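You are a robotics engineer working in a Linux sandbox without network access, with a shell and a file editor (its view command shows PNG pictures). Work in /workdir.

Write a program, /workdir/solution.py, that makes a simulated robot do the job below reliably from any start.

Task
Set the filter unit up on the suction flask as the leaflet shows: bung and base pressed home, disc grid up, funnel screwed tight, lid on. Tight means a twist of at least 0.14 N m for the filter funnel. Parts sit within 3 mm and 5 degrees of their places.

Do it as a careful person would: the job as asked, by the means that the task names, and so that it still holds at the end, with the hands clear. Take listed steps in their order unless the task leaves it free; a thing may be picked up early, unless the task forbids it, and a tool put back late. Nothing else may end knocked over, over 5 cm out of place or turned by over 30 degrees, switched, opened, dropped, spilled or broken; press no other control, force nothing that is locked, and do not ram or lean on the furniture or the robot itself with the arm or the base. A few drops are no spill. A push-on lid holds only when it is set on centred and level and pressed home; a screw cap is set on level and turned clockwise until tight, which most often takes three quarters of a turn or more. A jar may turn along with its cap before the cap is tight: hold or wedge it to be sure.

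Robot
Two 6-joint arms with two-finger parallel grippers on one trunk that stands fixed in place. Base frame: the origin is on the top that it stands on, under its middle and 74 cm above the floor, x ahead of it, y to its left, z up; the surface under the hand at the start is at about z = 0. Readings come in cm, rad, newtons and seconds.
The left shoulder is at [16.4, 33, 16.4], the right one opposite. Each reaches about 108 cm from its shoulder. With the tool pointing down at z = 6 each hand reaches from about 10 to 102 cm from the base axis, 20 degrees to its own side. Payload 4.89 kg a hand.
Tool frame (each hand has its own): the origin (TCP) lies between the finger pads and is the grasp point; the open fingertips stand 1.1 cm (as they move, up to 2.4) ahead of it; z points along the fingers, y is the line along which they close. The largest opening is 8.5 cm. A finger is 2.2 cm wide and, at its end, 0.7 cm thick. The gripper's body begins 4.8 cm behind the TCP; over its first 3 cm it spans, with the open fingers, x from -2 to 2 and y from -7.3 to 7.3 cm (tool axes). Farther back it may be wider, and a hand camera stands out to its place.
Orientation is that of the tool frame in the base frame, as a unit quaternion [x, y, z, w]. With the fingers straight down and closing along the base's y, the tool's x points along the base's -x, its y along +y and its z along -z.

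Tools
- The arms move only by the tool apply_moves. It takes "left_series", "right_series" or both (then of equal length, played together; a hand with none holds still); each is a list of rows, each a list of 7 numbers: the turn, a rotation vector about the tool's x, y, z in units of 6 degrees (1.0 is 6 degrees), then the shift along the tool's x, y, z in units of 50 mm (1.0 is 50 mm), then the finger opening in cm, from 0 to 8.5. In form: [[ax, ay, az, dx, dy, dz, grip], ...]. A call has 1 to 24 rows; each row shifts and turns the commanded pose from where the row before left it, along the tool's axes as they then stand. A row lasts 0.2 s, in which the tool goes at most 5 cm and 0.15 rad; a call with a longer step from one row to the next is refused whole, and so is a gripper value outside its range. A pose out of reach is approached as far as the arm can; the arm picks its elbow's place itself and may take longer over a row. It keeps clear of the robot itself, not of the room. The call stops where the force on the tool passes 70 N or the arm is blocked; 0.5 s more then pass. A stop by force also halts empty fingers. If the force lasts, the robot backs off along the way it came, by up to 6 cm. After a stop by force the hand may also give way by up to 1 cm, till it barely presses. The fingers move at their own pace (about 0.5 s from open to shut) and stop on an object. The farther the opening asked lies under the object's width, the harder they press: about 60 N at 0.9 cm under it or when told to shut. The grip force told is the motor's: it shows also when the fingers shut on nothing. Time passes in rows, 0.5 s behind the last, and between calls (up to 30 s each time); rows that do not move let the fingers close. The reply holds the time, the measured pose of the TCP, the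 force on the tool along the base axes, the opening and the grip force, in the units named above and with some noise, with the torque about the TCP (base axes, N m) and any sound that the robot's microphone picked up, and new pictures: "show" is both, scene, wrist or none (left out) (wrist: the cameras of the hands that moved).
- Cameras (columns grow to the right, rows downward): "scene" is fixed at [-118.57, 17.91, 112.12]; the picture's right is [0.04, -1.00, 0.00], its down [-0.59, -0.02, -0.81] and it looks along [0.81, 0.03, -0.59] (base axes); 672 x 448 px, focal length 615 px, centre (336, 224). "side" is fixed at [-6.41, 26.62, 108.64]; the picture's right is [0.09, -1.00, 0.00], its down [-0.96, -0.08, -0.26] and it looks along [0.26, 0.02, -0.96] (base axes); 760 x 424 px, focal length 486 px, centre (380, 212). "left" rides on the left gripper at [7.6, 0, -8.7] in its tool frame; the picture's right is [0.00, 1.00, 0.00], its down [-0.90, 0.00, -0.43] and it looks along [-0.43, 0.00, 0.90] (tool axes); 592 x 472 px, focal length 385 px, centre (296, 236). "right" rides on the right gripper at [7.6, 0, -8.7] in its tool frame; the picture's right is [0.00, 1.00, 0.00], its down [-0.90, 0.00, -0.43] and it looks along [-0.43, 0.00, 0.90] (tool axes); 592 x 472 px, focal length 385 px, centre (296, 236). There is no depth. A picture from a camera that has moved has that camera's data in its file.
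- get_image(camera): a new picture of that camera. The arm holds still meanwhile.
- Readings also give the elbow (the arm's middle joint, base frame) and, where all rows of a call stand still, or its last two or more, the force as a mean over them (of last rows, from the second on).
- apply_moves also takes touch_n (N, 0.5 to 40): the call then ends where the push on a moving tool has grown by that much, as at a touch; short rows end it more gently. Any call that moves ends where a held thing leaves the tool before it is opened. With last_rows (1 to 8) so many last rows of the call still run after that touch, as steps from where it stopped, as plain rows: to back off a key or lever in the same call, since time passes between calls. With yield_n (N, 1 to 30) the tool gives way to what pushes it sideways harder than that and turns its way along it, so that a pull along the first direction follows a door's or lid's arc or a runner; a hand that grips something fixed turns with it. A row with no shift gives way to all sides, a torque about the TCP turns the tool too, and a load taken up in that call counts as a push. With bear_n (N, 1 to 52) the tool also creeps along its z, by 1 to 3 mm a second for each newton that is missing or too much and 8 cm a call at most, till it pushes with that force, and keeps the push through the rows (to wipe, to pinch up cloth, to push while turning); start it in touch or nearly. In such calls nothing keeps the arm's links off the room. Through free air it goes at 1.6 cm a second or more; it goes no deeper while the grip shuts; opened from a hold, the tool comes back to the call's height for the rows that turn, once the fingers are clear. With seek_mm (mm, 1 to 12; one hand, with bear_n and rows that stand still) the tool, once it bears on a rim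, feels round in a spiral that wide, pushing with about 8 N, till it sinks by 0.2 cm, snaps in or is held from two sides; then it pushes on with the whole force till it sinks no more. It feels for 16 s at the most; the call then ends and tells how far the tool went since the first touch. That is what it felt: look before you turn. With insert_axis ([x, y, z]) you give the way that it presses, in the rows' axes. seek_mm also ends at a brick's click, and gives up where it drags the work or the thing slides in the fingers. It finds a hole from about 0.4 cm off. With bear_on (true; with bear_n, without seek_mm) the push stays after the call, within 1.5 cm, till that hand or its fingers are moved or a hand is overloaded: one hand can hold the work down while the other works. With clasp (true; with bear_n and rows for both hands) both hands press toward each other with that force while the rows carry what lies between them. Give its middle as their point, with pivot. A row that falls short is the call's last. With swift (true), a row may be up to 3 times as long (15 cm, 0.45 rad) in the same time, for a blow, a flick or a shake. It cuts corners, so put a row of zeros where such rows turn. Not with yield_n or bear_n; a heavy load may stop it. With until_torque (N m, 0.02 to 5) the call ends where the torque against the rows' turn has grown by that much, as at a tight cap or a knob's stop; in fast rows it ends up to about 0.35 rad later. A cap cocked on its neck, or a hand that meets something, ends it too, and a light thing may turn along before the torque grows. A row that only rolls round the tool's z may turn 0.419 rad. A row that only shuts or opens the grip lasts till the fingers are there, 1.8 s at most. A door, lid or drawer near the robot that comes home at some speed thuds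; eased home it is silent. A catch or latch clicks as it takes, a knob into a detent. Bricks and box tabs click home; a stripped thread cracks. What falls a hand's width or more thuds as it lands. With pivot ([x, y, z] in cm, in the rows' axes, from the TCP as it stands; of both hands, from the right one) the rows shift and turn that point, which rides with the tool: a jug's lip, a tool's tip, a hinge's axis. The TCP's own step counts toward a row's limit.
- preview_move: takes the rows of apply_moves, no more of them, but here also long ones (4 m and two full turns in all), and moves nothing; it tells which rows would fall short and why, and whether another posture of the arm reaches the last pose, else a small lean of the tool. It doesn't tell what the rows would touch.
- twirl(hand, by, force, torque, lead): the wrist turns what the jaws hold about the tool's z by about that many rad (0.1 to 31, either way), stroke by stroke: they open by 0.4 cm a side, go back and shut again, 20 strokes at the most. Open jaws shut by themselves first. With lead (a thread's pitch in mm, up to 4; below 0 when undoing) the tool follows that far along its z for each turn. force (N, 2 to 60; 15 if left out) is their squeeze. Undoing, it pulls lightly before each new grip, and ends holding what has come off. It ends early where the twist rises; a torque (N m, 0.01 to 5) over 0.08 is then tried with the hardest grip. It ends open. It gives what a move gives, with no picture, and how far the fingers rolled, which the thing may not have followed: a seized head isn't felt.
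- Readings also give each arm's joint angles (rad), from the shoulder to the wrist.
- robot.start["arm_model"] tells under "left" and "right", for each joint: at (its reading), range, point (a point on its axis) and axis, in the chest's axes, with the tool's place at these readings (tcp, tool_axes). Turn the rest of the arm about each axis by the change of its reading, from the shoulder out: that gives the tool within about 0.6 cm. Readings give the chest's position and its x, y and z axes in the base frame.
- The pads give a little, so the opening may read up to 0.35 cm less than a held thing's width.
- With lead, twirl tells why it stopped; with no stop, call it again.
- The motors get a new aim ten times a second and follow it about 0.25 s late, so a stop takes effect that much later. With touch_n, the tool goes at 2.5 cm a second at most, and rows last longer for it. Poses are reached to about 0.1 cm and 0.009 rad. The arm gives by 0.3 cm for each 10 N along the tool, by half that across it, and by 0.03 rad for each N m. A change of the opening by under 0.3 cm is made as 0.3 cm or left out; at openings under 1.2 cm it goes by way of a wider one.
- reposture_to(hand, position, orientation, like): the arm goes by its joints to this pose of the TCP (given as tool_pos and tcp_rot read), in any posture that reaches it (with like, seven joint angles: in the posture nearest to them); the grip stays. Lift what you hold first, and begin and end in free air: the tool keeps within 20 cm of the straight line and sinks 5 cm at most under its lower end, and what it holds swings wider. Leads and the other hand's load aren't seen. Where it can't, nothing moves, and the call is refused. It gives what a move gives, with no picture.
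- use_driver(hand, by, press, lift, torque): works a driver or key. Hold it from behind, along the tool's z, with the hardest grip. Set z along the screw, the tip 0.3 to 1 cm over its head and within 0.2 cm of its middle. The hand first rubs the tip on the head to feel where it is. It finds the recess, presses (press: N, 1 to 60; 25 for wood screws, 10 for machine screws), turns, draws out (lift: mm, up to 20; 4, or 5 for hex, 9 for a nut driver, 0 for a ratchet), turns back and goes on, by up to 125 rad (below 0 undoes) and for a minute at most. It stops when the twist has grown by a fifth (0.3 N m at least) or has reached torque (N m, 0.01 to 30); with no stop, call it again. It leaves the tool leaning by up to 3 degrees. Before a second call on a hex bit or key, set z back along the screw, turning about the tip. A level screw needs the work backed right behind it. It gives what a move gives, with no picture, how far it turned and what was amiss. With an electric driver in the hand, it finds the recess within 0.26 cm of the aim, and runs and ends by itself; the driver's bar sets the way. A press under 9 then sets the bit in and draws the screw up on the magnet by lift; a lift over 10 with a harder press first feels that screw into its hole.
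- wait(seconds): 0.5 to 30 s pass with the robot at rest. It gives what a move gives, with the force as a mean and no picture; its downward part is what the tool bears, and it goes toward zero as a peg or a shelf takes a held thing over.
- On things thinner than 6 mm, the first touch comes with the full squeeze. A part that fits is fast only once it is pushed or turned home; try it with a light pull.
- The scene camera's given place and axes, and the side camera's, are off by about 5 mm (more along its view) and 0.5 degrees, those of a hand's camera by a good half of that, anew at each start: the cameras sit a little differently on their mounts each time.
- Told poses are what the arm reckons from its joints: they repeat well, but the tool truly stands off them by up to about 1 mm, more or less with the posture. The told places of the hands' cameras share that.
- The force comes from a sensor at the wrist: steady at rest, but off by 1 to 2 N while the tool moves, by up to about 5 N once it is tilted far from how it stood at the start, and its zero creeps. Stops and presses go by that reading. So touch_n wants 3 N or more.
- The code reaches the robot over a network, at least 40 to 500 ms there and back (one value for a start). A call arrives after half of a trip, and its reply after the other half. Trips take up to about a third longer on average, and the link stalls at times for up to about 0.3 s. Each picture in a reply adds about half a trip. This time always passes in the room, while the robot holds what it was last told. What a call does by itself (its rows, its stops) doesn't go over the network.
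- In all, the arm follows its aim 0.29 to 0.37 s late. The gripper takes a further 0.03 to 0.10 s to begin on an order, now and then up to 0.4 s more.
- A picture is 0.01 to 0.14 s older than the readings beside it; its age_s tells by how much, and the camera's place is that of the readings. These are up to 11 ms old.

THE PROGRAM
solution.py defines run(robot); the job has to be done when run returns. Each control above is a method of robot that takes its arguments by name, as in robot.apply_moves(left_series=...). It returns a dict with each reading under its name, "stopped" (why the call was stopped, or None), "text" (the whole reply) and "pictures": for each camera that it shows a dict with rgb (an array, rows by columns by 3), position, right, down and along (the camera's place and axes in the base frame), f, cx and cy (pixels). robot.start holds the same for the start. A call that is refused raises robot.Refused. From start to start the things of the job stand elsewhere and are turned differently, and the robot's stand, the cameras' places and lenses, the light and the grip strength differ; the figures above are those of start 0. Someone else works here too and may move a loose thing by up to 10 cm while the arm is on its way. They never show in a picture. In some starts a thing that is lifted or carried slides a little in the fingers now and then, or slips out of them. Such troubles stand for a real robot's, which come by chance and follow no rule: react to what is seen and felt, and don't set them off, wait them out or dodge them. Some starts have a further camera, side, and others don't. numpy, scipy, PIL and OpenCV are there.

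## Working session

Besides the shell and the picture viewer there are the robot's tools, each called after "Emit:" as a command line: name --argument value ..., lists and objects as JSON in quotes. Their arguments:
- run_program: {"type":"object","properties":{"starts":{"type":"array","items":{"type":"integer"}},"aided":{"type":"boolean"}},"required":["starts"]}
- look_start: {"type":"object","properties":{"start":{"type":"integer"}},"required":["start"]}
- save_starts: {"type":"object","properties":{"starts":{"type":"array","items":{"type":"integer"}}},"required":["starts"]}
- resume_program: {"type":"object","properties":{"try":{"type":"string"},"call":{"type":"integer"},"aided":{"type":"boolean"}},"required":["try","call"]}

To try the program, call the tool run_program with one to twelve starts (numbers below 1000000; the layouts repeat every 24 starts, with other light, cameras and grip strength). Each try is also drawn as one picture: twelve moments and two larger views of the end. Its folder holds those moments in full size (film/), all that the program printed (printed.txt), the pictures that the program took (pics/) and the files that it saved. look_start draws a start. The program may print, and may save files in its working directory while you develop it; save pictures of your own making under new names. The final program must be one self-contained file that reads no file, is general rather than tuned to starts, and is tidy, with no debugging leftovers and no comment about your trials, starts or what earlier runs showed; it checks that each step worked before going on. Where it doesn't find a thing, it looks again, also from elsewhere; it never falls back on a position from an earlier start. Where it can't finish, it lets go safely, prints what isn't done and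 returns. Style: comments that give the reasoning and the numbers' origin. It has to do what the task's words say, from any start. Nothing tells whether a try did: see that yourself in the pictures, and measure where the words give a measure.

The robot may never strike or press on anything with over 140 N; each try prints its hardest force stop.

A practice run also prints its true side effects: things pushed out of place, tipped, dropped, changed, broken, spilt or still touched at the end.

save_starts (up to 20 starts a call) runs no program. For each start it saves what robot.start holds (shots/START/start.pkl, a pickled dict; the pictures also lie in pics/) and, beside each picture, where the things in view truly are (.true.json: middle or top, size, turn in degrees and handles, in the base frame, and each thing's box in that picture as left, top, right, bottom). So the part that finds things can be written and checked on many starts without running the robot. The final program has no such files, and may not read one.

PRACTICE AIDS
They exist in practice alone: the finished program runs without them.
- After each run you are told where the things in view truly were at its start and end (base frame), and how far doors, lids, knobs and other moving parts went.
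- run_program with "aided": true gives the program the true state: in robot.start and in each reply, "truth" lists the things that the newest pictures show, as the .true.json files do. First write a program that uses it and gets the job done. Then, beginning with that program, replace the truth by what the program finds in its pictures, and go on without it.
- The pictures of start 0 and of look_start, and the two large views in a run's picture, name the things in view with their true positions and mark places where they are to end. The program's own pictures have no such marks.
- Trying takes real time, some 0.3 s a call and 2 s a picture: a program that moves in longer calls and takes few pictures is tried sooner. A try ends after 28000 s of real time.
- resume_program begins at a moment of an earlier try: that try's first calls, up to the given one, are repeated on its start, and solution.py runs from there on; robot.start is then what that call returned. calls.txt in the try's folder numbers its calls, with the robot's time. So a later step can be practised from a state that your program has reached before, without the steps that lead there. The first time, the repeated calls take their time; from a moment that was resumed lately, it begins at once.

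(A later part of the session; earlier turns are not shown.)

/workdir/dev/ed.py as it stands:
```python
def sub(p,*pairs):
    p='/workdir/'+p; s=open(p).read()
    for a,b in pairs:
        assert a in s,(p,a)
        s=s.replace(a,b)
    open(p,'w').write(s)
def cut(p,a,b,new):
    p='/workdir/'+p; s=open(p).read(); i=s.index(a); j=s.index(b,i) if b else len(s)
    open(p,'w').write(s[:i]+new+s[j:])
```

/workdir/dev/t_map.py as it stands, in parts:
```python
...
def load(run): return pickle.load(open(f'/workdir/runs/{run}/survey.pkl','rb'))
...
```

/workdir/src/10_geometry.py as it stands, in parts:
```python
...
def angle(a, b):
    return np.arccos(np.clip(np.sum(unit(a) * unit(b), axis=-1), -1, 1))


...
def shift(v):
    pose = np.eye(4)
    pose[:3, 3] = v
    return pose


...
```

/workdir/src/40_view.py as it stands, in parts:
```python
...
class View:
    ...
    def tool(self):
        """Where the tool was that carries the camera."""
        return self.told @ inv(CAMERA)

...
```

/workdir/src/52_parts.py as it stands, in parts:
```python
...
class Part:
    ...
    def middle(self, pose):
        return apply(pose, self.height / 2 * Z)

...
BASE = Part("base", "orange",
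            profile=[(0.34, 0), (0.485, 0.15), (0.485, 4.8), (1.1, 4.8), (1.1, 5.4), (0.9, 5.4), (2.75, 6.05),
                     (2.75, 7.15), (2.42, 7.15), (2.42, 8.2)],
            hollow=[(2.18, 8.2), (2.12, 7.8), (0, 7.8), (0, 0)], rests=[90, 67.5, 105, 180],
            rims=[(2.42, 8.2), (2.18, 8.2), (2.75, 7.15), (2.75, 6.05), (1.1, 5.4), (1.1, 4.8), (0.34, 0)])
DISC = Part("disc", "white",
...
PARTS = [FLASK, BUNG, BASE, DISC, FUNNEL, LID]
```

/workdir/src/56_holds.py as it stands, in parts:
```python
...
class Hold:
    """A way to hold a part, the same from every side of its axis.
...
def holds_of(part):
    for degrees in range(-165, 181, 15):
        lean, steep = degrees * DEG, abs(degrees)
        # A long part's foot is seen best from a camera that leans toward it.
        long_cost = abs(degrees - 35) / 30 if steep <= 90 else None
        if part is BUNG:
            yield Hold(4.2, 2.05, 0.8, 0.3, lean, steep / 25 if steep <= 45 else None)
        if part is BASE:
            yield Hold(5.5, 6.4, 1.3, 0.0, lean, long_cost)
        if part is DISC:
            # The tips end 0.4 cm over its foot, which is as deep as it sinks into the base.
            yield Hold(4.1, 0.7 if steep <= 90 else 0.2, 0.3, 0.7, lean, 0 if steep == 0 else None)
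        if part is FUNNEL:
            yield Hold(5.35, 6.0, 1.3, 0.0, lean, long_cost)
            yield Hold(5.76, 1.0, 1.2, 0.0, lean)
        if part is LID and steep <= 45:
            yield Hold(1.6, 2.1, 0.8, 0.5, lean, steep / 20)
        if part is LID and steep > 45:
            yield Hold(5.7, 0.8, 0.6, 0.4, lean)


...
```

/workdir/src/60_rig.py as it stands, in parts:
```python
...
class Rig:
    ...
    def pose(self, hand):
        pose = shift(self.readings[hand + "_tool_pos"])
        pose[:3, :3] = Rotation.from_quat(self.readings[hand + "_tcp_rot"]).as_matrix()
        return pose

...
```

```bash
cd /workdir; cat src/80_place.py src/84_grasp.py
```

```text
# ---------------------------------------------------------------------------
# What is known of the workplace, and getting about in it.
# ---------------------------------------------------------------------------

# The merit from which a fit counts as the part. Glass and amber plastic show few of their edges.
CONVINCING = {FLASK: 0.2, BUNG: 0.45, BASE: 0.42, DISC: 0.6, FUNNEL: 0.4, LID: 0.55}


class Workplace:
    def __init__(self, robot):
        self.rig = Rig(robot)
        self.bench = BenchMap(self.rig.balls())
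        self.poses = {}         # of the parts that rest somewhere, as far as they are known
        self.last_seen = {}     # for each part, a point near which to look for it
        self.stack = [FLASK]    # what has been put together
        self.load = {}          # for a hand that holds something: the part and the hold
        self.top = None         # the cells where there surely is bench

    # Moving about

    def obstacles(self, without=None):
        found = [c for part, pose in self.poses.items() if part is not without for c in part.cylinders(pose)]
        if FLASK in self.poses:
            # The flask may turn, so its barb may point any way.
            barb = apply(self.poses[FLASK], BARB_HEIGHT * Z)
            found.append(cylinder(barb - 0.5 * Z, barb + 0.5 * Z, BARB_REACH))
        return found

    def space(self, hand):
        load = ()
        if hand in self.load:
            part, hold = self.load[hand]
            load = balls_along(part.cylinders(inv(hold.tool)))
        return Space(hand, self.rig.joints(OTHER[hand]), self.obstacles(), self.bench.field,
                     self.rig.opening(hand), load)

    def travel(self, hand, goals):
        """Goes to the first of a few postures to which there is a way, and tells which."""
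        for k, goal in enumerate(itertools.islice(goals, 4)):
            corners = find_route(self.space(hand), self.rig.joints(hand), goal)
            if corners:
                self.rig.along(hand, corners)
                return k
        raise Setback(f"the {hand} arm has no free way")

    def parking(self, hand, points):
        """An upright posture, turned as far from some points as the shoulder is free to turn."""
        now = self.rig.joints(hand)
        space = Space(hand, upright(-1.0), self.obstacles(), self.bench.field, WIDE_OPEN)
        options = [upright(now[0], now[5])]
        least = min(0.5, space.clearance(options[0]))
        for step in (-0.1, 0.1):
            turned = (upright(pan, now[5]) for pan in np.arange(now[0] + step, 25 * step, step))
            options += itertools.takewhile(lambda joints: space.clearance(joints) >= least, turned)
        above = np.vstack([flat(point) + np.outer([5, 20, 40, 60], Z) for point in points])
        return max(options, key=lambda joints: np.minimum(distance_to_cylinders(
            above, arm_cylinders(hand, joints)), 30).mean() - 2 * abs(joints[0] - now[0]))

    def park(self, hand, points):
        goal = self.parking(hand, points)
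        if norm(goal - self.rig.joints(hand)) > 0.05:
            self.travel(hand, [goal])

    # Looking

    def look(self, hand):
        view = self.rig.look(hand)
        view.held = self.carried(hand, view.tool)
        return view

    def carried(self, hand, tool):
        return [(part.bulk, tool @ inv(hold.tool)) for holder, (part, hold) in self.load.items()
                if holder == hand]

    def viewpoints(self, hand, point, distance, near, earlier):
        """Postures that show a point, unlike the earlier views; those closest to near first."""
        attitudes = [frame(point, np.sin(lean) * heading(bearing) - np.cos(lean) * Z, heading(bearing + roll))
                     for bearing in circle(12) for lean in (0.2, 0.55, 0.9) for roll in circle(4)]
        attitudes.append(tool_poses(hand, near)[0] @ CAMERA)
        attitudes[-1][:3, 3] = point
        # The point is to lie above the picture's middle, away from the fingers, or else beside a load.
        sights = [[0, 0.15, -1]] + ([[0.45, 0.2, -1], [-0.45, 0.2, -1]] if hand in self.load else [])
        cameras = np.array([attitude @ shift(distance * unit(np.array(sight)))
                            for attitude in attitudes for sight in sights])
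        joints, room = self.space(hand).rate((cameras @ inv(CAMERA))[:, None])
        around, trial = point + ring(2.8, 0, 8), copy.copy(self.rig.latest[hand])
        for k in sorted(np.flatnonzero(room > 0.2), key=lambda k: norm((joints[k, 0] - near) * LEVER)):
            trial.pose, trial.balls = cameras[k], self.rig.balls(**{hand: joints[k, 0]})
            before = self.carried(hand, cameras[k] @ inv(CAMERA)) + [
                (part.bulk, pose) for part, pose in self.poses.items() if norm(flat(pose[:3, 3] - point)) > 6.5]
            if (trial.shows(around).all() and not trial.hidden(around, before).any()
                    and not screened(around, trial.eye, self.bench.heights).any()
                    and all(angle(view.eye - point, trial.eye - point) > 0.5 for view in earlier)):
                yield joints[k, 0]

    def look_at(self, hand, point, distance, near=None, earlier=()):
        near = self.rig.joints(hand) if near is None else near
        self.travel(hand, self.viewpoints(hand, point, distance, near, earlier))
        return self.look(hand)

    def neighbours(self, part):
        """The other parts that are near enough to hide some of it. Glass hides nothing."""
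        return [(other.solid, pose) for other, pose in self.poses.items() if other not in (part, FLASK)
                and norm(flat(other.middle(pose) - part.middle(self.poses[part]))) < 12]

    def note(self, part, pose):
        """Records a part's pose. What has been put together moves as one."""
        self.poses[part], self.last_seen[part] = pose, part.middle(pose)
        for other in self.stack if part in self.stack else ():
            if other is not part:
                self.poses[other] = shift(flat(pose[:3, 3]) + home_height(other) * Z)

    def lose(self, part):
        for lost in self.stack if part in self.stack else [part]:
            self.poses.pop(lost, None)

    def ground(self, point, radius):
        """The cells near a point on which a part could lie: not those under a leaflet."""
        return within(radius, point) & (ndimage.grey_erosion(self.bench.measured(), 3) < 13)

    def spot(self, part, views, radius):
        """Looks for a part in the views, round where it was last seen. Tells whether it shows."""
        centre = self.last_seen[part]
        standing = home_height(part) if part in self.stack else None
        fits = sightings(part, views, self.ground(centre, radius), self.bench.measured(), standing)
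        taken = [other.middle(pose) for other, pose in self.poses.items()
                 if other is not part and other not in self.stack]
        fits = [fit for fit in fits if fit.merit > CONVINCING[part]
                and all(norm(part.middle(fit.pose) - middle) > 3 for middle in taken)]
        if fits:
            # Other kits on the bench have things that look much the same, but farther off.
            best = max(fits, key=lambda fit: fit.merit - 0.003 * norm(part.middle(fit.pose) - centre))
            self.note(part, best.pose)
            self.bench.flask_found = FLASK in self.poses
            self.bench.forget(self.obstacles())
            self.bench.update()
        return bool(fits)

    def look_round(self):
        """Maps the bench and finds the parts."""
        rig = self.rig
        for hand in HANDS:
            # The one way that is sure to be free, before anything has been seen, is straight up.
            for goal in line(rig.pose(hand), shift((LOOKOUT - TOOL_LINK - rig.pose(hand)[2, 3]) * Z)
                             @ rig.pose(hand), 2):
                rig.straight(hand, goal, 4.0)
                self.bench.look_through(rig.look(hand))
        for camera in rig.fixed_cameras:
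            self.bench.look_through(rig.look(camera))
        self.bench.update()
        scene = rig.latest["scene"]
        focus = scene.at_height(scene.centre, 8.0)      # this camera is aimed at the job
        self.last_seen = dict.fromkeys(PARTS, focus)
        wanted = 1.0 * within(40, focus) + within(60, focus)
        survey = Survey(rig, self.bench, self.space)
        # Once the flask is found, the arms may move more freely and see the rest.
        for stops in (6, 8):
            survey.cover(wanted, stops, focus)
            self.spot(FLASK, survey.views, 75)
        for part in SEATS:
            self.spot(part, survey.views, 75)
        self.top = self.between_things(focus)

    def between_things(self, focus):
        """The bench is convex, so it lies under the hull of all that stands on it."""
        standing = (self.bench.measured() > 2) & within(60, focus)
        for point in [np.zeros(3), *map(shoulder_of, HANDS), *self.last_seen.values()]:
            standing |= within(5, point)
        hull = cv2.convexHull(cv2.findNonZero(standing.astype(np.uint8)))
        return cv2.fillConvexPoly(np.zeros(GRID_SIZE[:2], np.uint8), hull, 1)

    def search(self, part):
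        """Looks for a part from new places, farther and farther round where it was last seen."""
        centre = self.last_seen[part]
        survey = Survey(self.rig, self.bench, self.space)
        for radius, times, stops in ((22, 2, 3), (45, 3, 7), (100, 3, 14)):
            survey.cover(times * 1.0 * within(radius, centre), stops, centre)
            if self.spot(part, survey.views, radius + 5):
                return
        raise Setback(f"the {part.name} is nowhere to be seen")

    def confirm(self, part, views, off=0.4):
        """Refines the pose of a resting part. Tells whether it still is about where it was."""
        fit = fit_on_bench(part, self.poses[part], views, off, 0.15 * off, self.neighbours(part))
        if fit.merit > 0.8 * CONVINCING[part]:
            self.note(part, fit.pose)
            return True
        return False


def upright(pan, roll=0.0):
    """A posture that takes up little room: the arm nearly straight up, the hand hanging down."""
    return np.array([pan, 0.0, 0.7, 0.7, np.pi / 2, roll])


def home_height(part):
    return SEATS[part].home if part in SEATS else 0.0
# ---------------------------------------------------------------------------
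# Choosing the hand and the hold, and where to change them if need be.
# ---------------------------------------------------------------------------

STAND_OFF = 6.0     # from here the hand goes straight in, with the part in the middle of its picture
HOVER = 3.0         # and from this height a part is let straight down
# tool is the tool's pose in the part's frame, joints the posture from which it goes in.
Way = collections.namedtuple("Way", "cost hand hold tool joints")


class Planner:
    """The ways to take one part and to set it somewhere, as things stand now."""

    def __init__(self, place, part, failures):
        self.place, self.part, self.failures = place, part, failures
        self.seat = shift(flat(place.poses[SEATS[part].carrier][:3, 3]) + SEATS[part].loose * Z)
        self.work = [self.seat[:3, 3], place.last_seen[part]]
        self.parked = {hand: place.parking(hand, self.work) for hand in HANDS}

    def space(self, hand, width):
        shut = gripper_balls(width)     # the tips move forward as the fingers close
        return Space(hand, self.parked[OTHER[hand]], self.place.obstacles(self.part), self.place.bench.field,
                     min(width + PLAY, WIDE_OPEN), shut[shut[:, 3] < 0.5])

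    def ways(self, hand, hold, pose, rise, setting, sides=24):
        """The sides from which a hold can be taken at a pose, or given up there; the best first.

        The empty hand moves along its fingers, the loaded one straight up or down by rise.
        """
        grasps = np.array([turn(side * Z) for side in circle(sides)]) @ hold.tool
        tools = pose @ grasps
        # The fingers point no higher than level, and close along a line that is roughly level.
        usable = (tools[:, 2, 2] < 0.05) & (np.abs(tools[:, 2, 1]) < 0.6)
        grasps, tools = grasps[usable], tools[usable]
        if not len(tools):
            return []
        runs = np.stack([tools @ shift(-STAND_OFF * Z), tools @ shift(-STAND_OFF / 2 * Z), tools,
                         shift(rise / 2 * Z) @ tools, shift(rise * Z) @ tools], 1)
        space = self.space(hand, hold.width)
        joints, least = space.rate(runs[:, ::-1] if setting else runs)
        found = []
        for grasp, tool, run in zip(grasps[least > 0], tools[least > 0], joints[least > 0]):
            cramped = np.mean(np.clip(2.5 - space.clearance(run), 0, None) ** 2) / 2
            # The last joint needs some way left for corrections.
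            cramped += 3 * max(0.0, np.abs(run[:, 5]).max() - 2.7)
            far = norm((run[0] - self.place.rig.joints(hand)) * LEVER) / 150
            failed = sum(norm((tool - other).ravel() * POSE_WEIGHTS) < 1 for other in self.failures)
            found.append(Way(cramped + far + 4 * abs(tool[2, 1]) + 4 * failed, hand, hold, grasp, run[0]))
        return sorted(found, key=cost_of)

    def takings(self, hand, hold, pose, sides=24):
        # An upright base has its stem in a hole.
        return self.ways(hand, hold, pose, lift_of(self.part, pose), False, sides)

    def seatings(self, hand, hold):
        seat = SEATS[self.part]
        # Fingertips may come down on the seat's rim, so the last bit is left to the sense of touch.
        return self.ways(hand, hold, shift(0.4 * Z) @ self.seat, seat.rim - seat.loose + HOVER - 0.4, True)

    def direct(self):
        """For each hand and hold that can set the part on its seat, the cost of that."""
        return {(hand, hold): hold.cost + ways[0].cost for hand in HANDS for hold in HOLDS[self.part]
                if hold.cost is not None for ways in [self.seatings(hand, hold)] if ways}

    def free_spots(self):
        """A few places with room all round."""
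        place = self.place
        room = np.min([place.bench.field[:, :, 1], place.bench.field[:, :, 12] - 5,
                       distance_to_cylinders(PLACES + Z, place.obstacles(self.part)),
                       distance_to_cylinders(PLACES + Z, MAST) - 5,
                       distance_to_cylinders(PLACES + Z, COLUMN["left"] + COLUMN["right"]) - 10], 0)
        room = place.top * np.minimum(room, 14) - 0.02 * norm(PLACES - self.work[1])
        for _ in range(6):
            if room.max() > 5:
                spot = PLACES.reshape(-1, 3)[np.argmax(room)]
                room[within(14, spot)] = 0
                yield spot

    def layings(self):
        """Pairs of a pose in which to let the part go, and the pose in which it then rests."""
        part = self.part
        # From 60 degrees a flat part falls onto its foot: a way to turn it over.
        tilts = {BUNG: [(0, 0), (90, 90)], BASE: [(90, 90)], DISC: [(0, 0), (60, 0)],
                 FUNNEL: [(0, 0), (91, 91)], LID: [(0, 0), (60, 0)]}[part]
        for spot, (released, rest) in itertools.product(self.free_spots(), tilts):
            for yaw in circle(8 if released else 1):
                yield part.resting(spot, released * DEG, yaw), part.resting(spot, rest * DEG, yaw)

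    def detours(self):
        """What each hand and hold costs, with up to three changes of grip; and where to change."""
        @functools.cache
        def reachable(pose):
            return {(hand, hold): ways[0].cost for hand in HANDS for hold in HOLDS[self.part]
                    for ways in [self.takings(hand, hold, np.reshape(pose, (4, 4)), 8)] if ways}

        costs, layings = dict(self.direct), list(self.layings())
        for _ in range(3):
            onward = [min((cost + costs.get(key, np.inf) for key, cost in reachable(tuple(rest.flat)).items()),
                          default=np.inf) for _, rest in layings]
            for rest_cost, (released, _) in zip(onward, layings):
                for key, cost in reachable(tuple(released.flat)).items():
                    costs[key] = min(costs.get(key, np.inf), REGRASP + cost + rest_cost)
        return costs, [(cost, *laying) for cost, laying in zip(onward, layings) if cost < np.inf]

    def grasps(self):
        """The ways to take the part from which it can reach its seat; the best first."""
        takings = [way for hand in HANDS for hold in HOLDS[self.part]
                   for way in self.takings(hand, hold, self.place.poses[self.part])]

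        def rated(costs):
            ways = [way._replace(cost=way.cost + costs.get((way.hand, way.hold), np.inf)) for way in takings]
            return sorted((way for way in ways if way.cost < np.inf), key=cost_of)

        ways = rated(self.direct)
        if takings and (not ways or ways[0].cost > REGRASP + 4):
            ways = rated(self.detours[0])
        return ways


REGRASP = 8.0       # the cost of a change of grip; an unhandy hold or a tight corner costs 1 to 3
POSE_WEIGHTS = np.tile([1.5, 1.5, 1.5, 0.3], 4)     # poses are alike within 25 degrees or 3 cm


def cost_of(way):
    return way.cost


def lift_of(part, pose):
    """How far to lift a part straight up. An upright base has its stem in a hole."""
    return 7.0 if part is BASE and pose[2, 2] > 0.9 else HOVER
```

```bash
cd /workdir; cat src/90_job.py; cat dev/t_refine.py
```

```text
# ---------------------------------------------------------------------------
# The job.
# ---------------------------------------------------------------------------

SQUEEZE = 0.7       # the opening asked lies this far under a part's width: about 50 N
PRESS = 50.0        # push fits take up to 45 N
TIGHT = 0.22        # N m: the 0.14 asked for, with a margin for the sensor's noise


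class Job:
    def __init__(self, robot):
        self.place = Workplace(robot)
        self.rig = self.place.rig
        self.failures = []      # tool poses at which something went wrong

    # Taking a part

    def find(self, hand, part, near=None):
        """Looks closely at a resting part. Gives the view, or None if it is not where it was."""
        place, before = self.place, self.place.poses[part]
        view = place.look_at(hand, apply(before, 0.7 * part.height * Z), 26.0, near)
        if place.confirm(part, [view]):
            return view
        place.lose(part)
        if not place.spot(part, [view], 14):
            place.search(part)
        return None

    def approach(self, part):
        """Brings a hand before the part, open and lined up with it."""
        place, rig = self.place, self.rig
        for _ in range(4):
            for needed in (place.stack[-1], part):
                if needed not in place.poses:
                    place.search(needed)
            planner = Planner(place, part, self.failures)
            ways = planner.grasps()
            if not ways:
                place.lose(part)        # a new search also maps its surroundings afresh
                raise Setback(f"no hand can take the {part.name} where it lies")
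            hand = ways[0].hand
            ways = [way for way in ways if way.hand == hand]
            place.park(OTHER[hand], planner.work)
            first = self.find(hand, part, ways[0].joints)
            if first:
                way = self.go_to(ways)
                if place.confirm(part, [first, rig.look(hand)], 0.15):
                    return way
        raise Setback(f"the {part.name} is not where it was seen")

    def go_to(self, ways):
        """Travels to the beginning of one of the ways, all of one hand, and gives that one."""
        hand = ways[0].hand
        if hand not in self.place.load:
            ways = [way for way in ways if way.hold.width == ways[0].hold.width]
            self.rig.set_grip(hand, ways[0].hold.width + PLAY)
        return ways[self.place.travel(hand, [way.joints for way in ways])]

    def grip(self, way, part):
        """From the stand-off straight in, and shut."""
        rig, hand, goal = self.rig, way.hand, self.place.poses[part] @ way.tool
        rig.straight(hand, goal @ shift(-STAND_OFF * Z))
        blocked = rig.feel(hand, goal[:3, 3] - rig.pose(hand)[:3, 3], 0.3, 6.0)
        if not blocked:
            rig.set_grip(hand, way.hold.width - SQUEEZE)
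        if blocked or not self.grips(hand, way.hold):
            self.failures.append(goal)
            self.let_go(hand, way.hold)
            raise Setback(f"the fingers did not get hold of the {part.name}")

    def grips(self, hand, hold):
        """The pads give by up to 0.35 cm; empty fingers reach the opening that was asked."""
        return -0.5 < self.rig.opening(hand) - hold.width < 0.3

    def let_go(self, hand, hold):
        self.rig.set_grip(hand, hold.width + PLAY)
        self.place.load.pop(hand, None)
        self.rig.straight(hand, self.rig.pose(hand) @ shift(-STAND_OFF * Z), 1.0)

    def pick_up(self, part):
        place, rig = self.place, self.rig
        way = self.approach(part)
        self.grip(way, part)
        pose = place.poses.pop(part)
        place.load[way.hand] = part, way.hold
        rig.straight(way.hand, shift(lift_of(part, pose) * Z) @ rig.pose(way.hand), 0.7)

    def check_hold(self, view):
        """Measures how the part sits in the fingers, and takes that for the hold."""
        part, hold = self.place.load[view.name]
        guess, about = view.tool @ inv(hold.tool), view.tool @ shift(hold.contact)
        # Flat pads leave it free to slide between them and to swing round the line they close along.
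        close, wide = (Fit(part.solid, guess, about, [off, 0.03, off, 0.01, swung, 0.01], [view], samples=count)
                       for off, swung, count in ((0.1, 0.02, 600), (0.5, 0.15, 8000)))
        if wide.support > close.support + 0.08:
            close = Fit(part.solid, wide.pose, about, close.spread, [view], samples=600)
        if not self.grips(view.name, hold) or close.support < 0.25:
            raise Setback(f"the {part.name} does not sit in the fingers")
        hold = copy.copy(hold)
        hold.tool = inv(close.pose) @ view.tool
        self.place.load[view.name] = part, hold
        view.held = self.place.carried(view.name, view.tool)
        return hold

    def held_pose(self, hand):
        return self.rig.pose(hand) @ inv(self.place.load[hand][1].tool)

    # Setting it down

    def deliver(self, hand, part):
        """Sets the held part on its seat if this hold allows, and else where it can be taken anew."""
        place = self.place
        hold = self.check_hold(self.rig.look(hand))
        for _ in range(3):
            if SEATS[part].carrier not in place.poses:
                place.search(SEATS[part].carrier)
            planner = Planner(place, part, self.failures)
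            planner.parked[OTHER[hand]] = self.rig.joints(OTHER[hand])
            ways = planner.seatings(hand, hold) if hold.cost is not None else []
            if not ways:
                return self.lay_down(hand, part, planner)
            first = self.find(hand, SEATS[part].carrier, ways[0].joints)
            if first:
                self.go_to(ways)
                return self.set_on(hand, part, first)
        raise Setback("the flask is not where it was seen")

    def lay_down(self, hand, part, planner):
        place, rig, hold = self.place, self.rig, self.place.load[hand][1]
        options = sorted(((onward + way.cost, way, rest) for onward, released, rest in planner.detours[1]
                          for way in planner.ways(hand, hold, shift(0.1 * Z) @ released, HOVER, True)[:1]),
                         key=lambda option: option[0])
        rest = options[place.travel(hand, [way.joints for _, way, _ in options])][2]
        if not rig.feel(hand, -(HOVER + 0.6) * Z, 0.1, 3.5):
            raise Setback(f"there is no bench under the {part.name}")
        place.note(part, rest)
        self.let_go(hand, hold)

    def line_up(self, hand, part, height, aside=0.0):
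        """Brings the held part upright over its seat, with its foot at that height."""
        foot = flat(self.seat_of(part)) + aside + height * Z
        goal = frame(foot, Z, self.held_pose(hand)[:3, 0]) @ self.place.load[hand][1].tool
        self.rig.straight(hand, goal, 0.7)

    def lift_to(self, hand, height):
        self.rig.straight(hand, shift((height - self.held_pose(hand)[2, 3]) * Z) @ self.rig.pose(hand), 0.7)

    def seat_of(self, part):
        carrier = SEATS[part].carrier
        return apply(self.place.poses[carrier], carrier.height * Z)

    def set_on(self, hand, part, first):
        """Lines the part up by eye, and lets it down till it is felt to have gone in."""
        place, rig, seat = self.place, self.rig, SEATS[part]
        views = [first]
        for gap in (1.6, 1.0):
            views.append(rig.look(hand))
            hold = self.check_hold(views[-1])
            if not place.confirm(seat.carrier, views, 0.1):
                raise Setback("the flask is not where it was seen")
            self.line_up(hand, part, seat.rim + gap)
        # Sliding round on the rim would rock the light flask, so the part is lifted for each try.
        for aside in [0.0, *ring(0.11, 0, 6), *ring(0.22, 0, 10)]:
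            # The joints lag by about 1 mm in the way they last went: the aim is set on the way down.
            for gap in (0.7, 0.5, 0.3):
                self.line_up(hand, part, seat.rim + gap, aside)
            touched = rig.feel(hand, (seat.home - 0.3 - self.held_pose(hand)[2, 3]) * Z, 0.1, 4.0)
            if not self.grips(hand, hold):
                raise Setback(f"the {part.name} slipped out of the fingers")
            if not touched:
                break
            if self.held_pose(hand)[2, 3] < seat.entered:
                place.note(part, self.held_pose(hand))
                return self.let_go(hand, hold)
            self.lift_to(hand, seat.rim + 1.0)
        self.failures.append(rig.pose(hand))
        self.lift_to(hand, seat.rim + HOVER)
        raise Setback(f"the {part.name} did not go into its seat")

    # Making it fast

    def over(self, part, hold):
        """The ways from above to a part that sits on the stack, for the hand that has the most."""
        planner = Planner(self.place, part, self.failures)
        pose = shift(self.place.poses[part][:3, 3])
        ways = max((planner.ways(hand, hold, pose, HOVER, False) for hand in HANDS),
                   key=lambda ways: len(ways) - 3 * ways[0].cost if ways else -99)
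        if not ways:
            raise Setback(f"no hand gets at the {part.name} from above")
        self.place.park(OTHER[ways[0].hand], planner.work)
        return ways

    def press_home(self, part):
        rig, seat = self.rig, SEATS[part]
        # The fingertips bear on the bung beside its hole, and on the floor of the base's recess.
        face = {BUNG: 2.7, BASE: 7.8}[part]
        way = self.go_to(self.over(part, Hold(1.2 - PLAY, face)))
        hand = way.hand
        self.inspect(part, [rig.look(hand)])
        goal = shift(apply(self.place.poses[part], face * Z) - face * Z) @ way.tool
        rig.straight(hand, shift(1.2 * Z) @ goal, 1.0)
        if not rig.feel(hand, -2.2 * Z, 0.1, 4.0):
            rig.straight(hand, shift(STAND_OFF * Z) @ goal)
            raise Setback(f"the {part.name} is not under the fingers")
        rig.send(hand, [np.eye(4)] * 10, bear_n=PRESS)
        rig.send(hand, [np.eye(4)] * 6, bear_n=3.0)
        proud = rig.pose(hand)[2, 3] - fingertip(rig.opening(hand)) - face - seat.home
        rig.straight(hand, shift(STAND_OFF * Z) @ goal, 1.0)
        if proud > 0.2:
            raise Setback(f"the {part.name} still stands {10 * proud:.0f} mm proud")
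        self.place.note(part, shift(flat(self.place.poses[part][:3, 3]) + seat.home * Z))
        return hand

    def screw_tight(self, part):
        """Turns the funnel clockwise, stroke by stroke. Pushing down wedges what is under it."""
        rig = self.rig
        ways = sorted(self.over(part, Hold(5.4, part.height, 2.6)), key=lambda way: way.joints[5])
        # The longest run of neighbouring ways is the arc through which the hand can roll.
        breaks = np.flatnonzero(np.diff([way.joints[5] for way in ways]) > 0.3) + 1
        arc = [ways[k] for k in max(np.split(np.arange(len(ways)), breaks), key=len)]
        hand, sweep = arc[0].hand, arc[-1].joints[5] - arc[0].joints[5]
        way = self.go_to([arc[0] if hand == "right" else arc[-1]])
        self.inspect(part, [rig.look(hand)])
        self.place.note(part, shift(apply(self.place.poses[part], 6 * Z) - 6 * Z))
        self.grip(way, part)
        turned, count = 0.0, int(sweep / (18 * DEG)) + 1
        # The thread takes a turn and a half.
        while turned < 5 * 2 * np.pi:
            roll = rig.joints(hand)[5]
            stopped = rig.send(hand, [np.eye(4)] * 3 + [turn(sweep / count * Z)] * count,
                               bear_n=25.0, until_torque=TIGHT)
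            turned += abs(rig.joints(hand)[5] - roll)
            rig.send(hand, [np.eye(4)] * 6, bear_n=1.0)
            if stopped:
                break
            rig.set_grip(hand, way.hold.width + PLAY)
            rig.send(hand, [turn(-abs(rig.joints(hand)[5] - roll) / count * Z)] * count + [np.eye(4)])
            rig.set_grip(hand, way.hold.width - SQUEEZE)
        self.let_go(hand, way.hold)
        if not stopped:
            raise Setback("the funnel does not come tight")
        self.place.note(part, shift(flat(self.place.poses[part][:3, 3]) + SEATS[part].home * Z))
        return hand

    # Checking

    def inspect(self, part, views):
        """Measures how a part sits on the stack; it is to be upright and centred in its seat."""
        place, before = self.place, self.place.poses[part]
        fit = Fit(part.solid, before, shift(part.middle(before)), [0.2, 0.2, 0.2, 0.03, 0.03, 0], views,
                  place.neighbours(part), 4000)
        if fit.support * min(1.0, 1.25 * painted(part, fit.pose, views)) < 0.8 * CONVINCING[part]:
            place.lose(part)
            raise Setback(f"the {part.name} does not show in its seat")
        place.note(part, fit.pose)
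        if not self.in_seat(part):
            raise Setback(f"the {part.name} sits askew")

    def in_seat(self, part):
        poses, seat = self.place.poses, SEATS[part]
        return (part in poses and seat.carrier in poses and angle(poses[part][:3, 2], Z) < 8 * DEG
                and norm(flat(poses[part][:3, 3] - self.seat_of(part))) < 1.5
                and seat.home - 0.5 < poses[part][2, 3] < seat.entered + 0.1)

    def mount(self, part):
        place = self.place
        for _ in range(10):
            if place.load:
                self.deliver(*place.load, part)
            elif not self.in_seat(part):
                self.pick_up(part)
        if not self.in_seat(part):
            raise Setback(f"the {part.name} did not get to its seat")
        if part in (BUNG, BASE):
            hand = self.press_home(part)
        elif part is FUNNEL:
            hand = self.screw_tight(part)
        else:
            hand = min(HANDS, key=lambda hand: norm(self.rig.pose(hand)[:3, 3] - self.seat_of(part)))
        views = []
        for _ in range(2):
            views.append(place.look_at(hand, self.seat_of(part), 22.0, earlier=views))
        self.inspect(part, views)
        place.stack.append(part)

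    def recover(self):
        """After a setback: what has left the fingers must be looked for again."""
        for hand, (part, hold) in list(self.place.load.items()):
            self.rig.send(hand, [np.eye(4)] * 3)
            if not self.grips(hand, hold):
                self.place.last_seen[part] = flat(self.rig.pose(hand)[:3, 3])
                del self.place.load[hand]

    def run(self):
        self.place.look_round()
        for part in SEATS:
            for _ in range(8):
                try:
                    self.mount(part)
                    break
                except (Setback, self.rig.robot.Refused) as setback:
                    print(f"{part.name}: {setback}")
                    self.recover()
            else:
                return


def run(robot):
    Job(robot).run()
from t_find import *
import harness
def refine_model(sol,fits,fixed=(),its=5,verbose=True):
    """joint linear correction of rims (dr,dz) and walls (dr0,dr1) and the per-view poses"""
    for it in range(its):
        nf=len(sol.rims)+len(sol.walls); N=2*nf+6*len(fits); A=np.zeros((N,N)); b=np.zeros(N); stat=np.zeros((nf,3)); reach=[3,2.5,2,1.5,1.2,1][min(it,5)]
        for i,f in enumerate(fits):
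            sl=np.arange(2*nf+6*i,2*nf+6*i+6); A[sl,sl]+=1; b[sl]-=f.offset
            nud=f.motion(f.offset+.01*np.eye(6))@inv(f.motion(f.offset)); P=f.motion(f.offset)@f.guess
            for k in range(nf):
                one=copy.copy(sol); rim=k<len(sol.rims)
                one.rims=sol.rims[k:k+1] if rim else np.array([[.001,500.]]); one.walls=[] if rim else sol.walls[k-len(sol.rims)][None]
                f.shape=one
                for v,p,px,n in f.outlines(f.offset):
                    loc=apply(inv(P),p); ok=loc[:,2]<400; p,px,n,loc=p[ok],px[ok],n[ok],loc[ok]
                    if not len(p): continue
                    out=unit(flat(loc))@P[:3,:3].T
                    jr=np.sum((v.project(p+.01*out)-px)*n,1)/.01; jz=np.sum((v.project(p+.01*P[:3,2])-px)*n,1)/.01
                    if not rim: w=one.walls[0]; t=(loc[:,2]-w[0,1])/(w[1,1]-w[0,1]); jr,jz=jr*(1-t),jr*t
                    J=np.vstack([jr,jz,np.sum((f.moved(v,nud,p)-px)*n,2)/.01]); m,c=v.edges.nearest(px,n,reach); w=c**2/(1+(m/(.7*reach))**2)**2/4
                    idx=np.r_[2*k,2*k+1,sl]; A[np.ix_(idx,idx)]+=J*w@J.T; b[idx]+=J@(w*m); stat[k]+=[len(m),np.sum(c*(abs(m)<1)),np.sum(c)]
            f.shape=sol
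        d=np.arange(2*nf); A[d,d]+=1/.1**2
        for k in fixed: A[k,k]+=1e8
        x=np.linalg.solve(A,b); dx=x[:2*nf].reshape(-1,2)
        sol.rims+=dx[:len(sol.rims)]; sol.walls[:,:,0]+=dx[len(sol.rims):]
        for i,f in enumerate(fits): f.offset=f.offset+x[2*nf+6*i:2*nf+6*i+6]
    if verbose:
        with np.printoptions(precision=3):
            for e,s in zip([*sol.rims,*sol.walls],stat): print('  ',e.ravel(),int(s[0]),'%.2f %.2f'%(s[1]/max(1,s[0]),s[2]/max(1,s[0])))
        o=np.array([f.offset*f.spread for f in fits])[:,:3]; ray=np.array([unit(f.about[:3,3]-f.views[0].eye)@f.about[:3,:3] for f in fits])
        print('  mean offset',o.mean(0),'sd',o.std(0),'along ray %.3f'%np.mean(np.sum(o*ray,1)))

def old_views():
    V=[]
    for r,sl in(('006',slice(None)),('007',slice(None)),('008',slice(0,9)),('009',slice(2,6)),('010',slice(5,None))): V+=shots(r)[sl]
    M={h:mount_of([v for v in load(runof(6))['views'] if v.name==h],8.5)[0] for h in HANDS}
    for v in V: v.pose=v.told@M[v.name]
    return V
def gather(part,runs,V):
    fits=[]; k=part.name
    for i,v in enumerate(V):
        t=v.T[NAMES[k]]
        if (t['tilt']>3 and i>12) or norm(t['centre']-v.eye)>30 or (k=='flask' and i in(6,7)): continue
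        P=true_pose(k,v.T); others=[(o.bulk,true_pose(o.name,v.T)) for o in PARTS[1:] if o is not part]
        fits.append(Fit(part.solid,P,shift(t['centre']),[.15,.15,.1,.01,.01,.05*(P[2,2]<.5)],[v],others))
    for r in runs:
        for f in sorted(glob.glob(f'/workdir/runs/{r}/fit_*_[chi]{k}.pkl'))[:9]:
            P,W=pickle.load(open(f,'rb')); held='_h' in f[-14:]
            for v in W: v.held=[] if held else getattr(v,'held',[])
            others=[(BUNG.bulk,shift(flat(P[:3,3])+9.7*Z))] if part is BASE and not held else []
            fits.append(Fit(part.solid,P,shift(part.middle(P)),[.25 if held else .1]*3+[.02]*3,W,others,8000 if held else 1000))
    return [f for f in fits if f.count>60 and f.support>.3]
if __name__=='__main__':
    V=old_views(); ims=[]
    for part,fixed in eval(sys.argv[1]).items():
        fits=gather(part,sys.argv[2:],V); print(part.name,len(fits),np.mean([f.support for f in fits])); refine_model(part.solid,fits,fixed,6)
        ims+=[cv2.resize(draw(f.views[0],[f],3,8),(500,500),interpolation=cv2.INTER_AREA) for f in sorted([f for f in fits if len(f.views)==1],key=lambda f:-f.count)[:12:2]]
    cv2.imwrite('/workdir/v/a.png',mont(ims,3))
```

```bash
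cd /workdir/dev; python3 - <<'E'
from ed import *
sub('src/52_parts.py',
("""            profile=[(0.34, 0), (0.485, 0.15), (0.485, 4.8), (1.1, 4.8), (1.1, 5.4), (0.9, 5.4), (2.75, 6.05),
                     (2.75, 7.15), (2.42, 7.15), (2.42, 8.2)],
            hollow=[(2.18, 8.2), (2.12, 7.8), (0, 7.8), (0, 0)], rests=[90, 67.5, 105, 180],
            rims=[(2.42, 8.2), (2.18, 8.2), (2.75, 7.15), (2.75, 6.05), (1.1, 5.4), (1.1, 4.8), (0.34, 0)])""",
"""            profile=[(0.39, 0), (0.495, 0.1), (0.495, 4.8), (1.1, 4.8), (1.1, 5.4), (0.85, 5.4), (2.77, 6.0),
                     (2.77, 7.1), (2.45, 7.1), (2.45, 8.2)],
            hollow=[(2.2, 8.2), (2.12, 7.8), (0, 7.8), (0, 0)], rests=[90, 67.5, 105, 180],
            rims=[(2.45, 8.2), (2.2, 8.2), (2.76, 7.1), (2.77, 6.0), (1.1, 5.37), (1.1, 4.8), (0.39, 0)])"""))
sub('src/56_holds.py',("Hold(5.5, 6.4, 1.3","Hold(5.5, 6.55, 1.3"))
E
cat > t_h.py <<'E'
from t_find import *
import re
# refit saved in-hand fits, compare with the truth logged
for r in sys.argv[1:]:
    L=open(f'/workdir/runs/{r}/log.txt').read().split('\n')
    for l in L:
        m=re.match(r'\[(\d+) \d+s\] hold (\w+).*TRUE \[(.*?)\] y(\S+) t(\S+)',l)
        if not m: continue
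        n,k=int(m[1]),m[2]; c=np.array([float(x) for x in m[3].replace(',',' ').split()])
        part=[p for p in PARTS if p.name==k][0]
        P,W=pickle.load(open(f'/workdir/runs/{r}/fit_{n:04d}_h{k}.pkl','rb')); v=W[0]; v.held=[]
        P0=shift(c-part.middle(P))@P
        about=v.tool@shift([0,0,.8])
        out=[]
        for G in P,P0:
            f=Fit(part.solid,G,about,[.3,.03,.3,.01,.04,.01],[v],samples=6000)
            f=Fit(part.solid,f.pose,about,[.1,.03,.1,.01,.02,.01],[v],samples=600)
            out.append(f"{(part.middle(f.pose)-c)} s{f.support:.2f} t{angle(f.pose[:3,2],Z)/DEG:.1f}")
        print(r,n,k,'old',part.middle(P)-c,'|',*out,'true tilt',m[5])
E
python3 t_h.py 026_start6 026_start23 023_start4; ls ../runs | tail
```

```text
026_start6 102 bung old [ 0.   0.1 -0.1] | [-0.01  0.09 -0.11] s0.56 t0.5 [-0.02  0.06 -0.14] s0.55 t0.4 true tilt 1
026_start6 107 bung old [ 0.02  0.16 -0.13] | [ 0.01  0.15 -0.14] s0.58 t0.2 [-0.    0.11 -0.18] s0.59 t0.3 true tilt 1
026_start6 109 bung old [ 0.04  0.05 -0.12] | [ 0.05  0.01 -0.18] s0.63 t0.6 [ 0.02  0.02 -0.16] s0.58 t0.4 true tilt 2
026_start6 138 base old [ 0.05 -0.11 -0.6 ] | [-0.04 -0.02 -0.12] s0.79 t88.6 [-0.05 -0.02 -0.11] s0.78 t88.6 true tilt 90
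026_start6 144 base old [-0.41 -0.25 -0.05] | [ 0.03  0.02 -0.1 ] s0.80 t1.5 [ 0.03  0.02 -0.05] s0.76 t0.2 true tilt 1
026_start6 146 base old [-0.42 -0.24 -0.04] | [ 0.02  0.02 -0.08] s0.79 t1.1 [ 0.04  0.03 -0.08] s0.79 t1.0 true tilt 1
026_start6 235 base old [-0.5  -0.25  0.  ] | [-0.05  0.03 -0.04] s0.76 t1.7 [-0.05  0.03 -0.02] s0.75 t1.2 true tilt 2
026_start6 239 base old [-0.49 -0.24 -0.04] | [-0.04  0.04 -0.08] s0.79 t1.2 [-0.03  0.05 -0.07] s0.77 t0.8 true tilt 1
026_start6 241 base old [-0.49 -0.22 -0.04] | [-0.04  0.05 -0.09] s0.78 t1.7 [-0.03  0.05 -0.09] s0.77 t1.8 true tilt 1
026_start6 330 base old [-0.48 -0.3  -0.01] | [-0.03 -0.02 -0.01] s0.77 t0.7 [-0.03 -0.02 -0.01] s0.77 t0.6 true tilt 1
026_start6 334 base old [-0.49 -0.27  0.  ] | [-0.03  0.02 -0.03] s0.78 t1.2 [-0.01  0.03 -0.04] s0.78 t1.6 true tilt 2
026_start6 336 base old [-0.51 -0.28 -0.04] | [-0.05  0.   -0.07] s0.74 t1.0 [ 0.    0.03 -0.08] s0.77 t1.8 true tilt 2
026_start23 114 bung old [ 0.06  0.04 -0.01] | [ 0.06  0.05 -0.02] s0.61 t1.1 [ 0.02  0.08 -0.06] s0.59 t0.9 true tilt 1
026_start23 118 bung old [ 0.14  0.08 -0.01] | [ 0.14  0.09 -0.04] s0.57 t0.2 [ 0.04 -0.05  0.05] s0.48 t0.8 true tilt 1
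026_start23 120 bung old [ 0.14  0.07 -0.1 ] | [ 0.13  0.08 -0.13] s0.59 t0.3 [ 0.04 -0.06 -0.03] s0.52 t0.3 true tilt 1
026_start23 149 base old [0.25 0.02 0.07] | [ 0.13 -0.05  0.02] s0.73 t89.5 [ 0.13 -0.05  0.02] s0.73 t89.5 true tilt 90
026_start23 153 base old [0.21 0.34 0.14] | [ 0.15  0.13 -0.03] s0.71 t1.5 [ 0.14  0.13 -0.03] s0.70 t1.5 true tilt 1
026_start23 155 base old [0.19 0.37 0.22] | [0.12 0.11 0.03] s0.71 t0.5 [0.12 0.11 0.03] s0.71 t0.5 true tilt 0
026_start23 244 base old [0.16 0.32 0.22] | [0.08 0.04 0.03] s0.70 t0.4 [0.08 0.03 0.03] s0.70 t0.5 true tilt 1
026_start23 248 base old [0.15 0.37 0.21] | [0.07 0.07 0.02] s0.70 t0.5 [0.07 0.07 0.02] s0.70 t0.4 true tilt 1
026_start23 250 base old [0.2  0.39 0.15] | [ 0.11  0.08 -0.04] s0.71 t0.4 [ 0.11  0.09 -0.04] s0.71 t0.4 true tilt 1
026_start23 339 base old [0.24 0.36 0.2 ] | [ 0.15  0.06 -0.  ] s0.69 t0.8 [0.14 0.07 0.  ] s0.67 t0.6 true tilt 1
026_start23 343 base old [0.2  0.4  0.19] | [ 0.12  0.1  -0.01] s0.70 t0.9 [ 0.12  0.1  -0.01] s0.69 t0.8 true tilt 1
026_start23 345 base old [0.22 0.42 0.21] | [0.13 0.11 0.02] s0.70 t0.5 [0.12 0.11 0.02] s0.70 t0.4 true tilt 1
022_start19
022_start20
022_start21
022_start22
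022_start23
023_start4
024_start4
025_start4
026_start23
026_start6Traceback (most recent call last):
  File "/workdir/dev/t_h.py", line 11, in <module>
    P,W=pickle.load(open(f'/workdir/runs/{r}/fit_{n:04d}_h{k}.pkl','rb')); v=W[0]; v.held=[]
                    ~~~~^^^^^^^^^^^^^^^^^^^^^^^^^^^^^^^^^^^^^^^^^^^^^^^^
FileNotFoundError: [Errno 2] No such file or directory: '/workdir/runs/023_start4/fit_0103_hbung.pkl'
```

Emit:
run_program --starts '[6,23]' --aided true

```text
start 6: the program ran to its end; ended at 678 s after 407 calls; force stops 0; side effects: wj funnel lid is still touched; picture: runs/027_start6/film.png
truly, at the start (base frame, cm): suction flask middle [50.8, -24.7, 5.5], turned -121.0 degrees; filter disc middle [58.3, -46.6, 0.5], turned 161.0 degrees; funnel lid middle [42.7, -37.9, 1.3], turned 84.0 degrees; silicone bung middle [38.6, -18.6, 1.4], turned 143.0 degrees; filter base middle [60.3, -33.1, 2.8], turned -140.0 degrees; filter funnel middle [47.0, -12.5, 2.8], turned -32.0 degrees; filter leaflet middle [38.3, -70.0, 13.3], turned 129.0 degrees; stem holder middle [68.2, -54.1, 1.8], turned 135.0 degrees; green oxygen sensor middle [23.6, -8.1, 4.3], turned 135.0 degrees
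truly, at the end (base frame, cm): suction flask middle [50.8, -24.8, 5.5], turned -135.0 degrees; filter disc middle [51.0, -24.7, 15.9], turned -38.0 degrees; funnel lid middle [50.9, -24.5, 26.9], turned 85.0 degrees; silicone bung middle [51.0, -24.7, 11.1], turned 142.0 degrees; filter base middle [51.0, -24.7, 11.7], turned 26.0 degrees; filter funnel middle [51.0, -24.7, 18.7], turned -77.0 degrees; green oxygen sensor middle [23.6, -8.1, 4.3], turned 135.0 degrees; blue acidity sensor middle [21.1, -5.5, 4.3], turned 135.0 degrees; stem holder middle [68.2, -54.1, 1.8], turned 135.0 degrees
lid: the lid did not go into its seat
lid: the lid did not go into its seat
too many Setback('the lid did not go into its seat')
stack 5 calls 407 real 669 cpu 80

start 23: the program ran to its end; ended at 658 s after 296 calls; force stops 0; side effects: none; picture: runs/027_start23/film.png
truly, at the start (base frame, cm): suction flask middle [38.7, -33.3, 5.5], turned -107.0 degrees; filter disc middle [40.3, -50.9, 0.5], turned -42.0 degrees; funnel lid middle [49.5, -42.7, 1.3], turned 125.0 degrees; silicone bung middle [59.5, -42.8, 1.4], turned -47.0 degrees; filter base middle [20.5, -44.3, 2.8], turned -150.0 degrees; filter funnel middle [46.6, -59.8, 2.8], turned -168.0 degrees; filter leaflet middle [43.4, -7.5, 13.3], turned -47.0 degrees; green oxygen sensor middle [57.7, -66.2, 4.3], turned -45.0 degrees; blue acidity sensor middle [60.3, -68.7, 4.3], turned -45.0 degrees; yellow turbidity sensor middle [62.8, -71.3, 4.3], turned -45.0 degrees
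truly, at the end (base frame, cm): suction flask middle [39.0, -33.8, 5.5], turned -139.0 degrees; filter disc middle [39.2, -33.6, 15.9], turned -74.0 degrees; funnel lid middle [39.1, -33.7, 23.3], turned 141.0 degrees; silicone bung middle [39.1, -33.6, 11.1], turned -81.0 degrees; filter base middle [39.1, -33.6, 11.7], turned -138.0 degrees; filter funnel middle [39.1, -33.6, 18.7], turned 46.0 degrees; filter leaflet middle [43.4, -7.5, 13.3], turned -47.0 degrees; stem holder middle [13.1, -20.1, 1.8], turned -45.0 degrees
stack 6 calls 296 real 595 cpu 78
```

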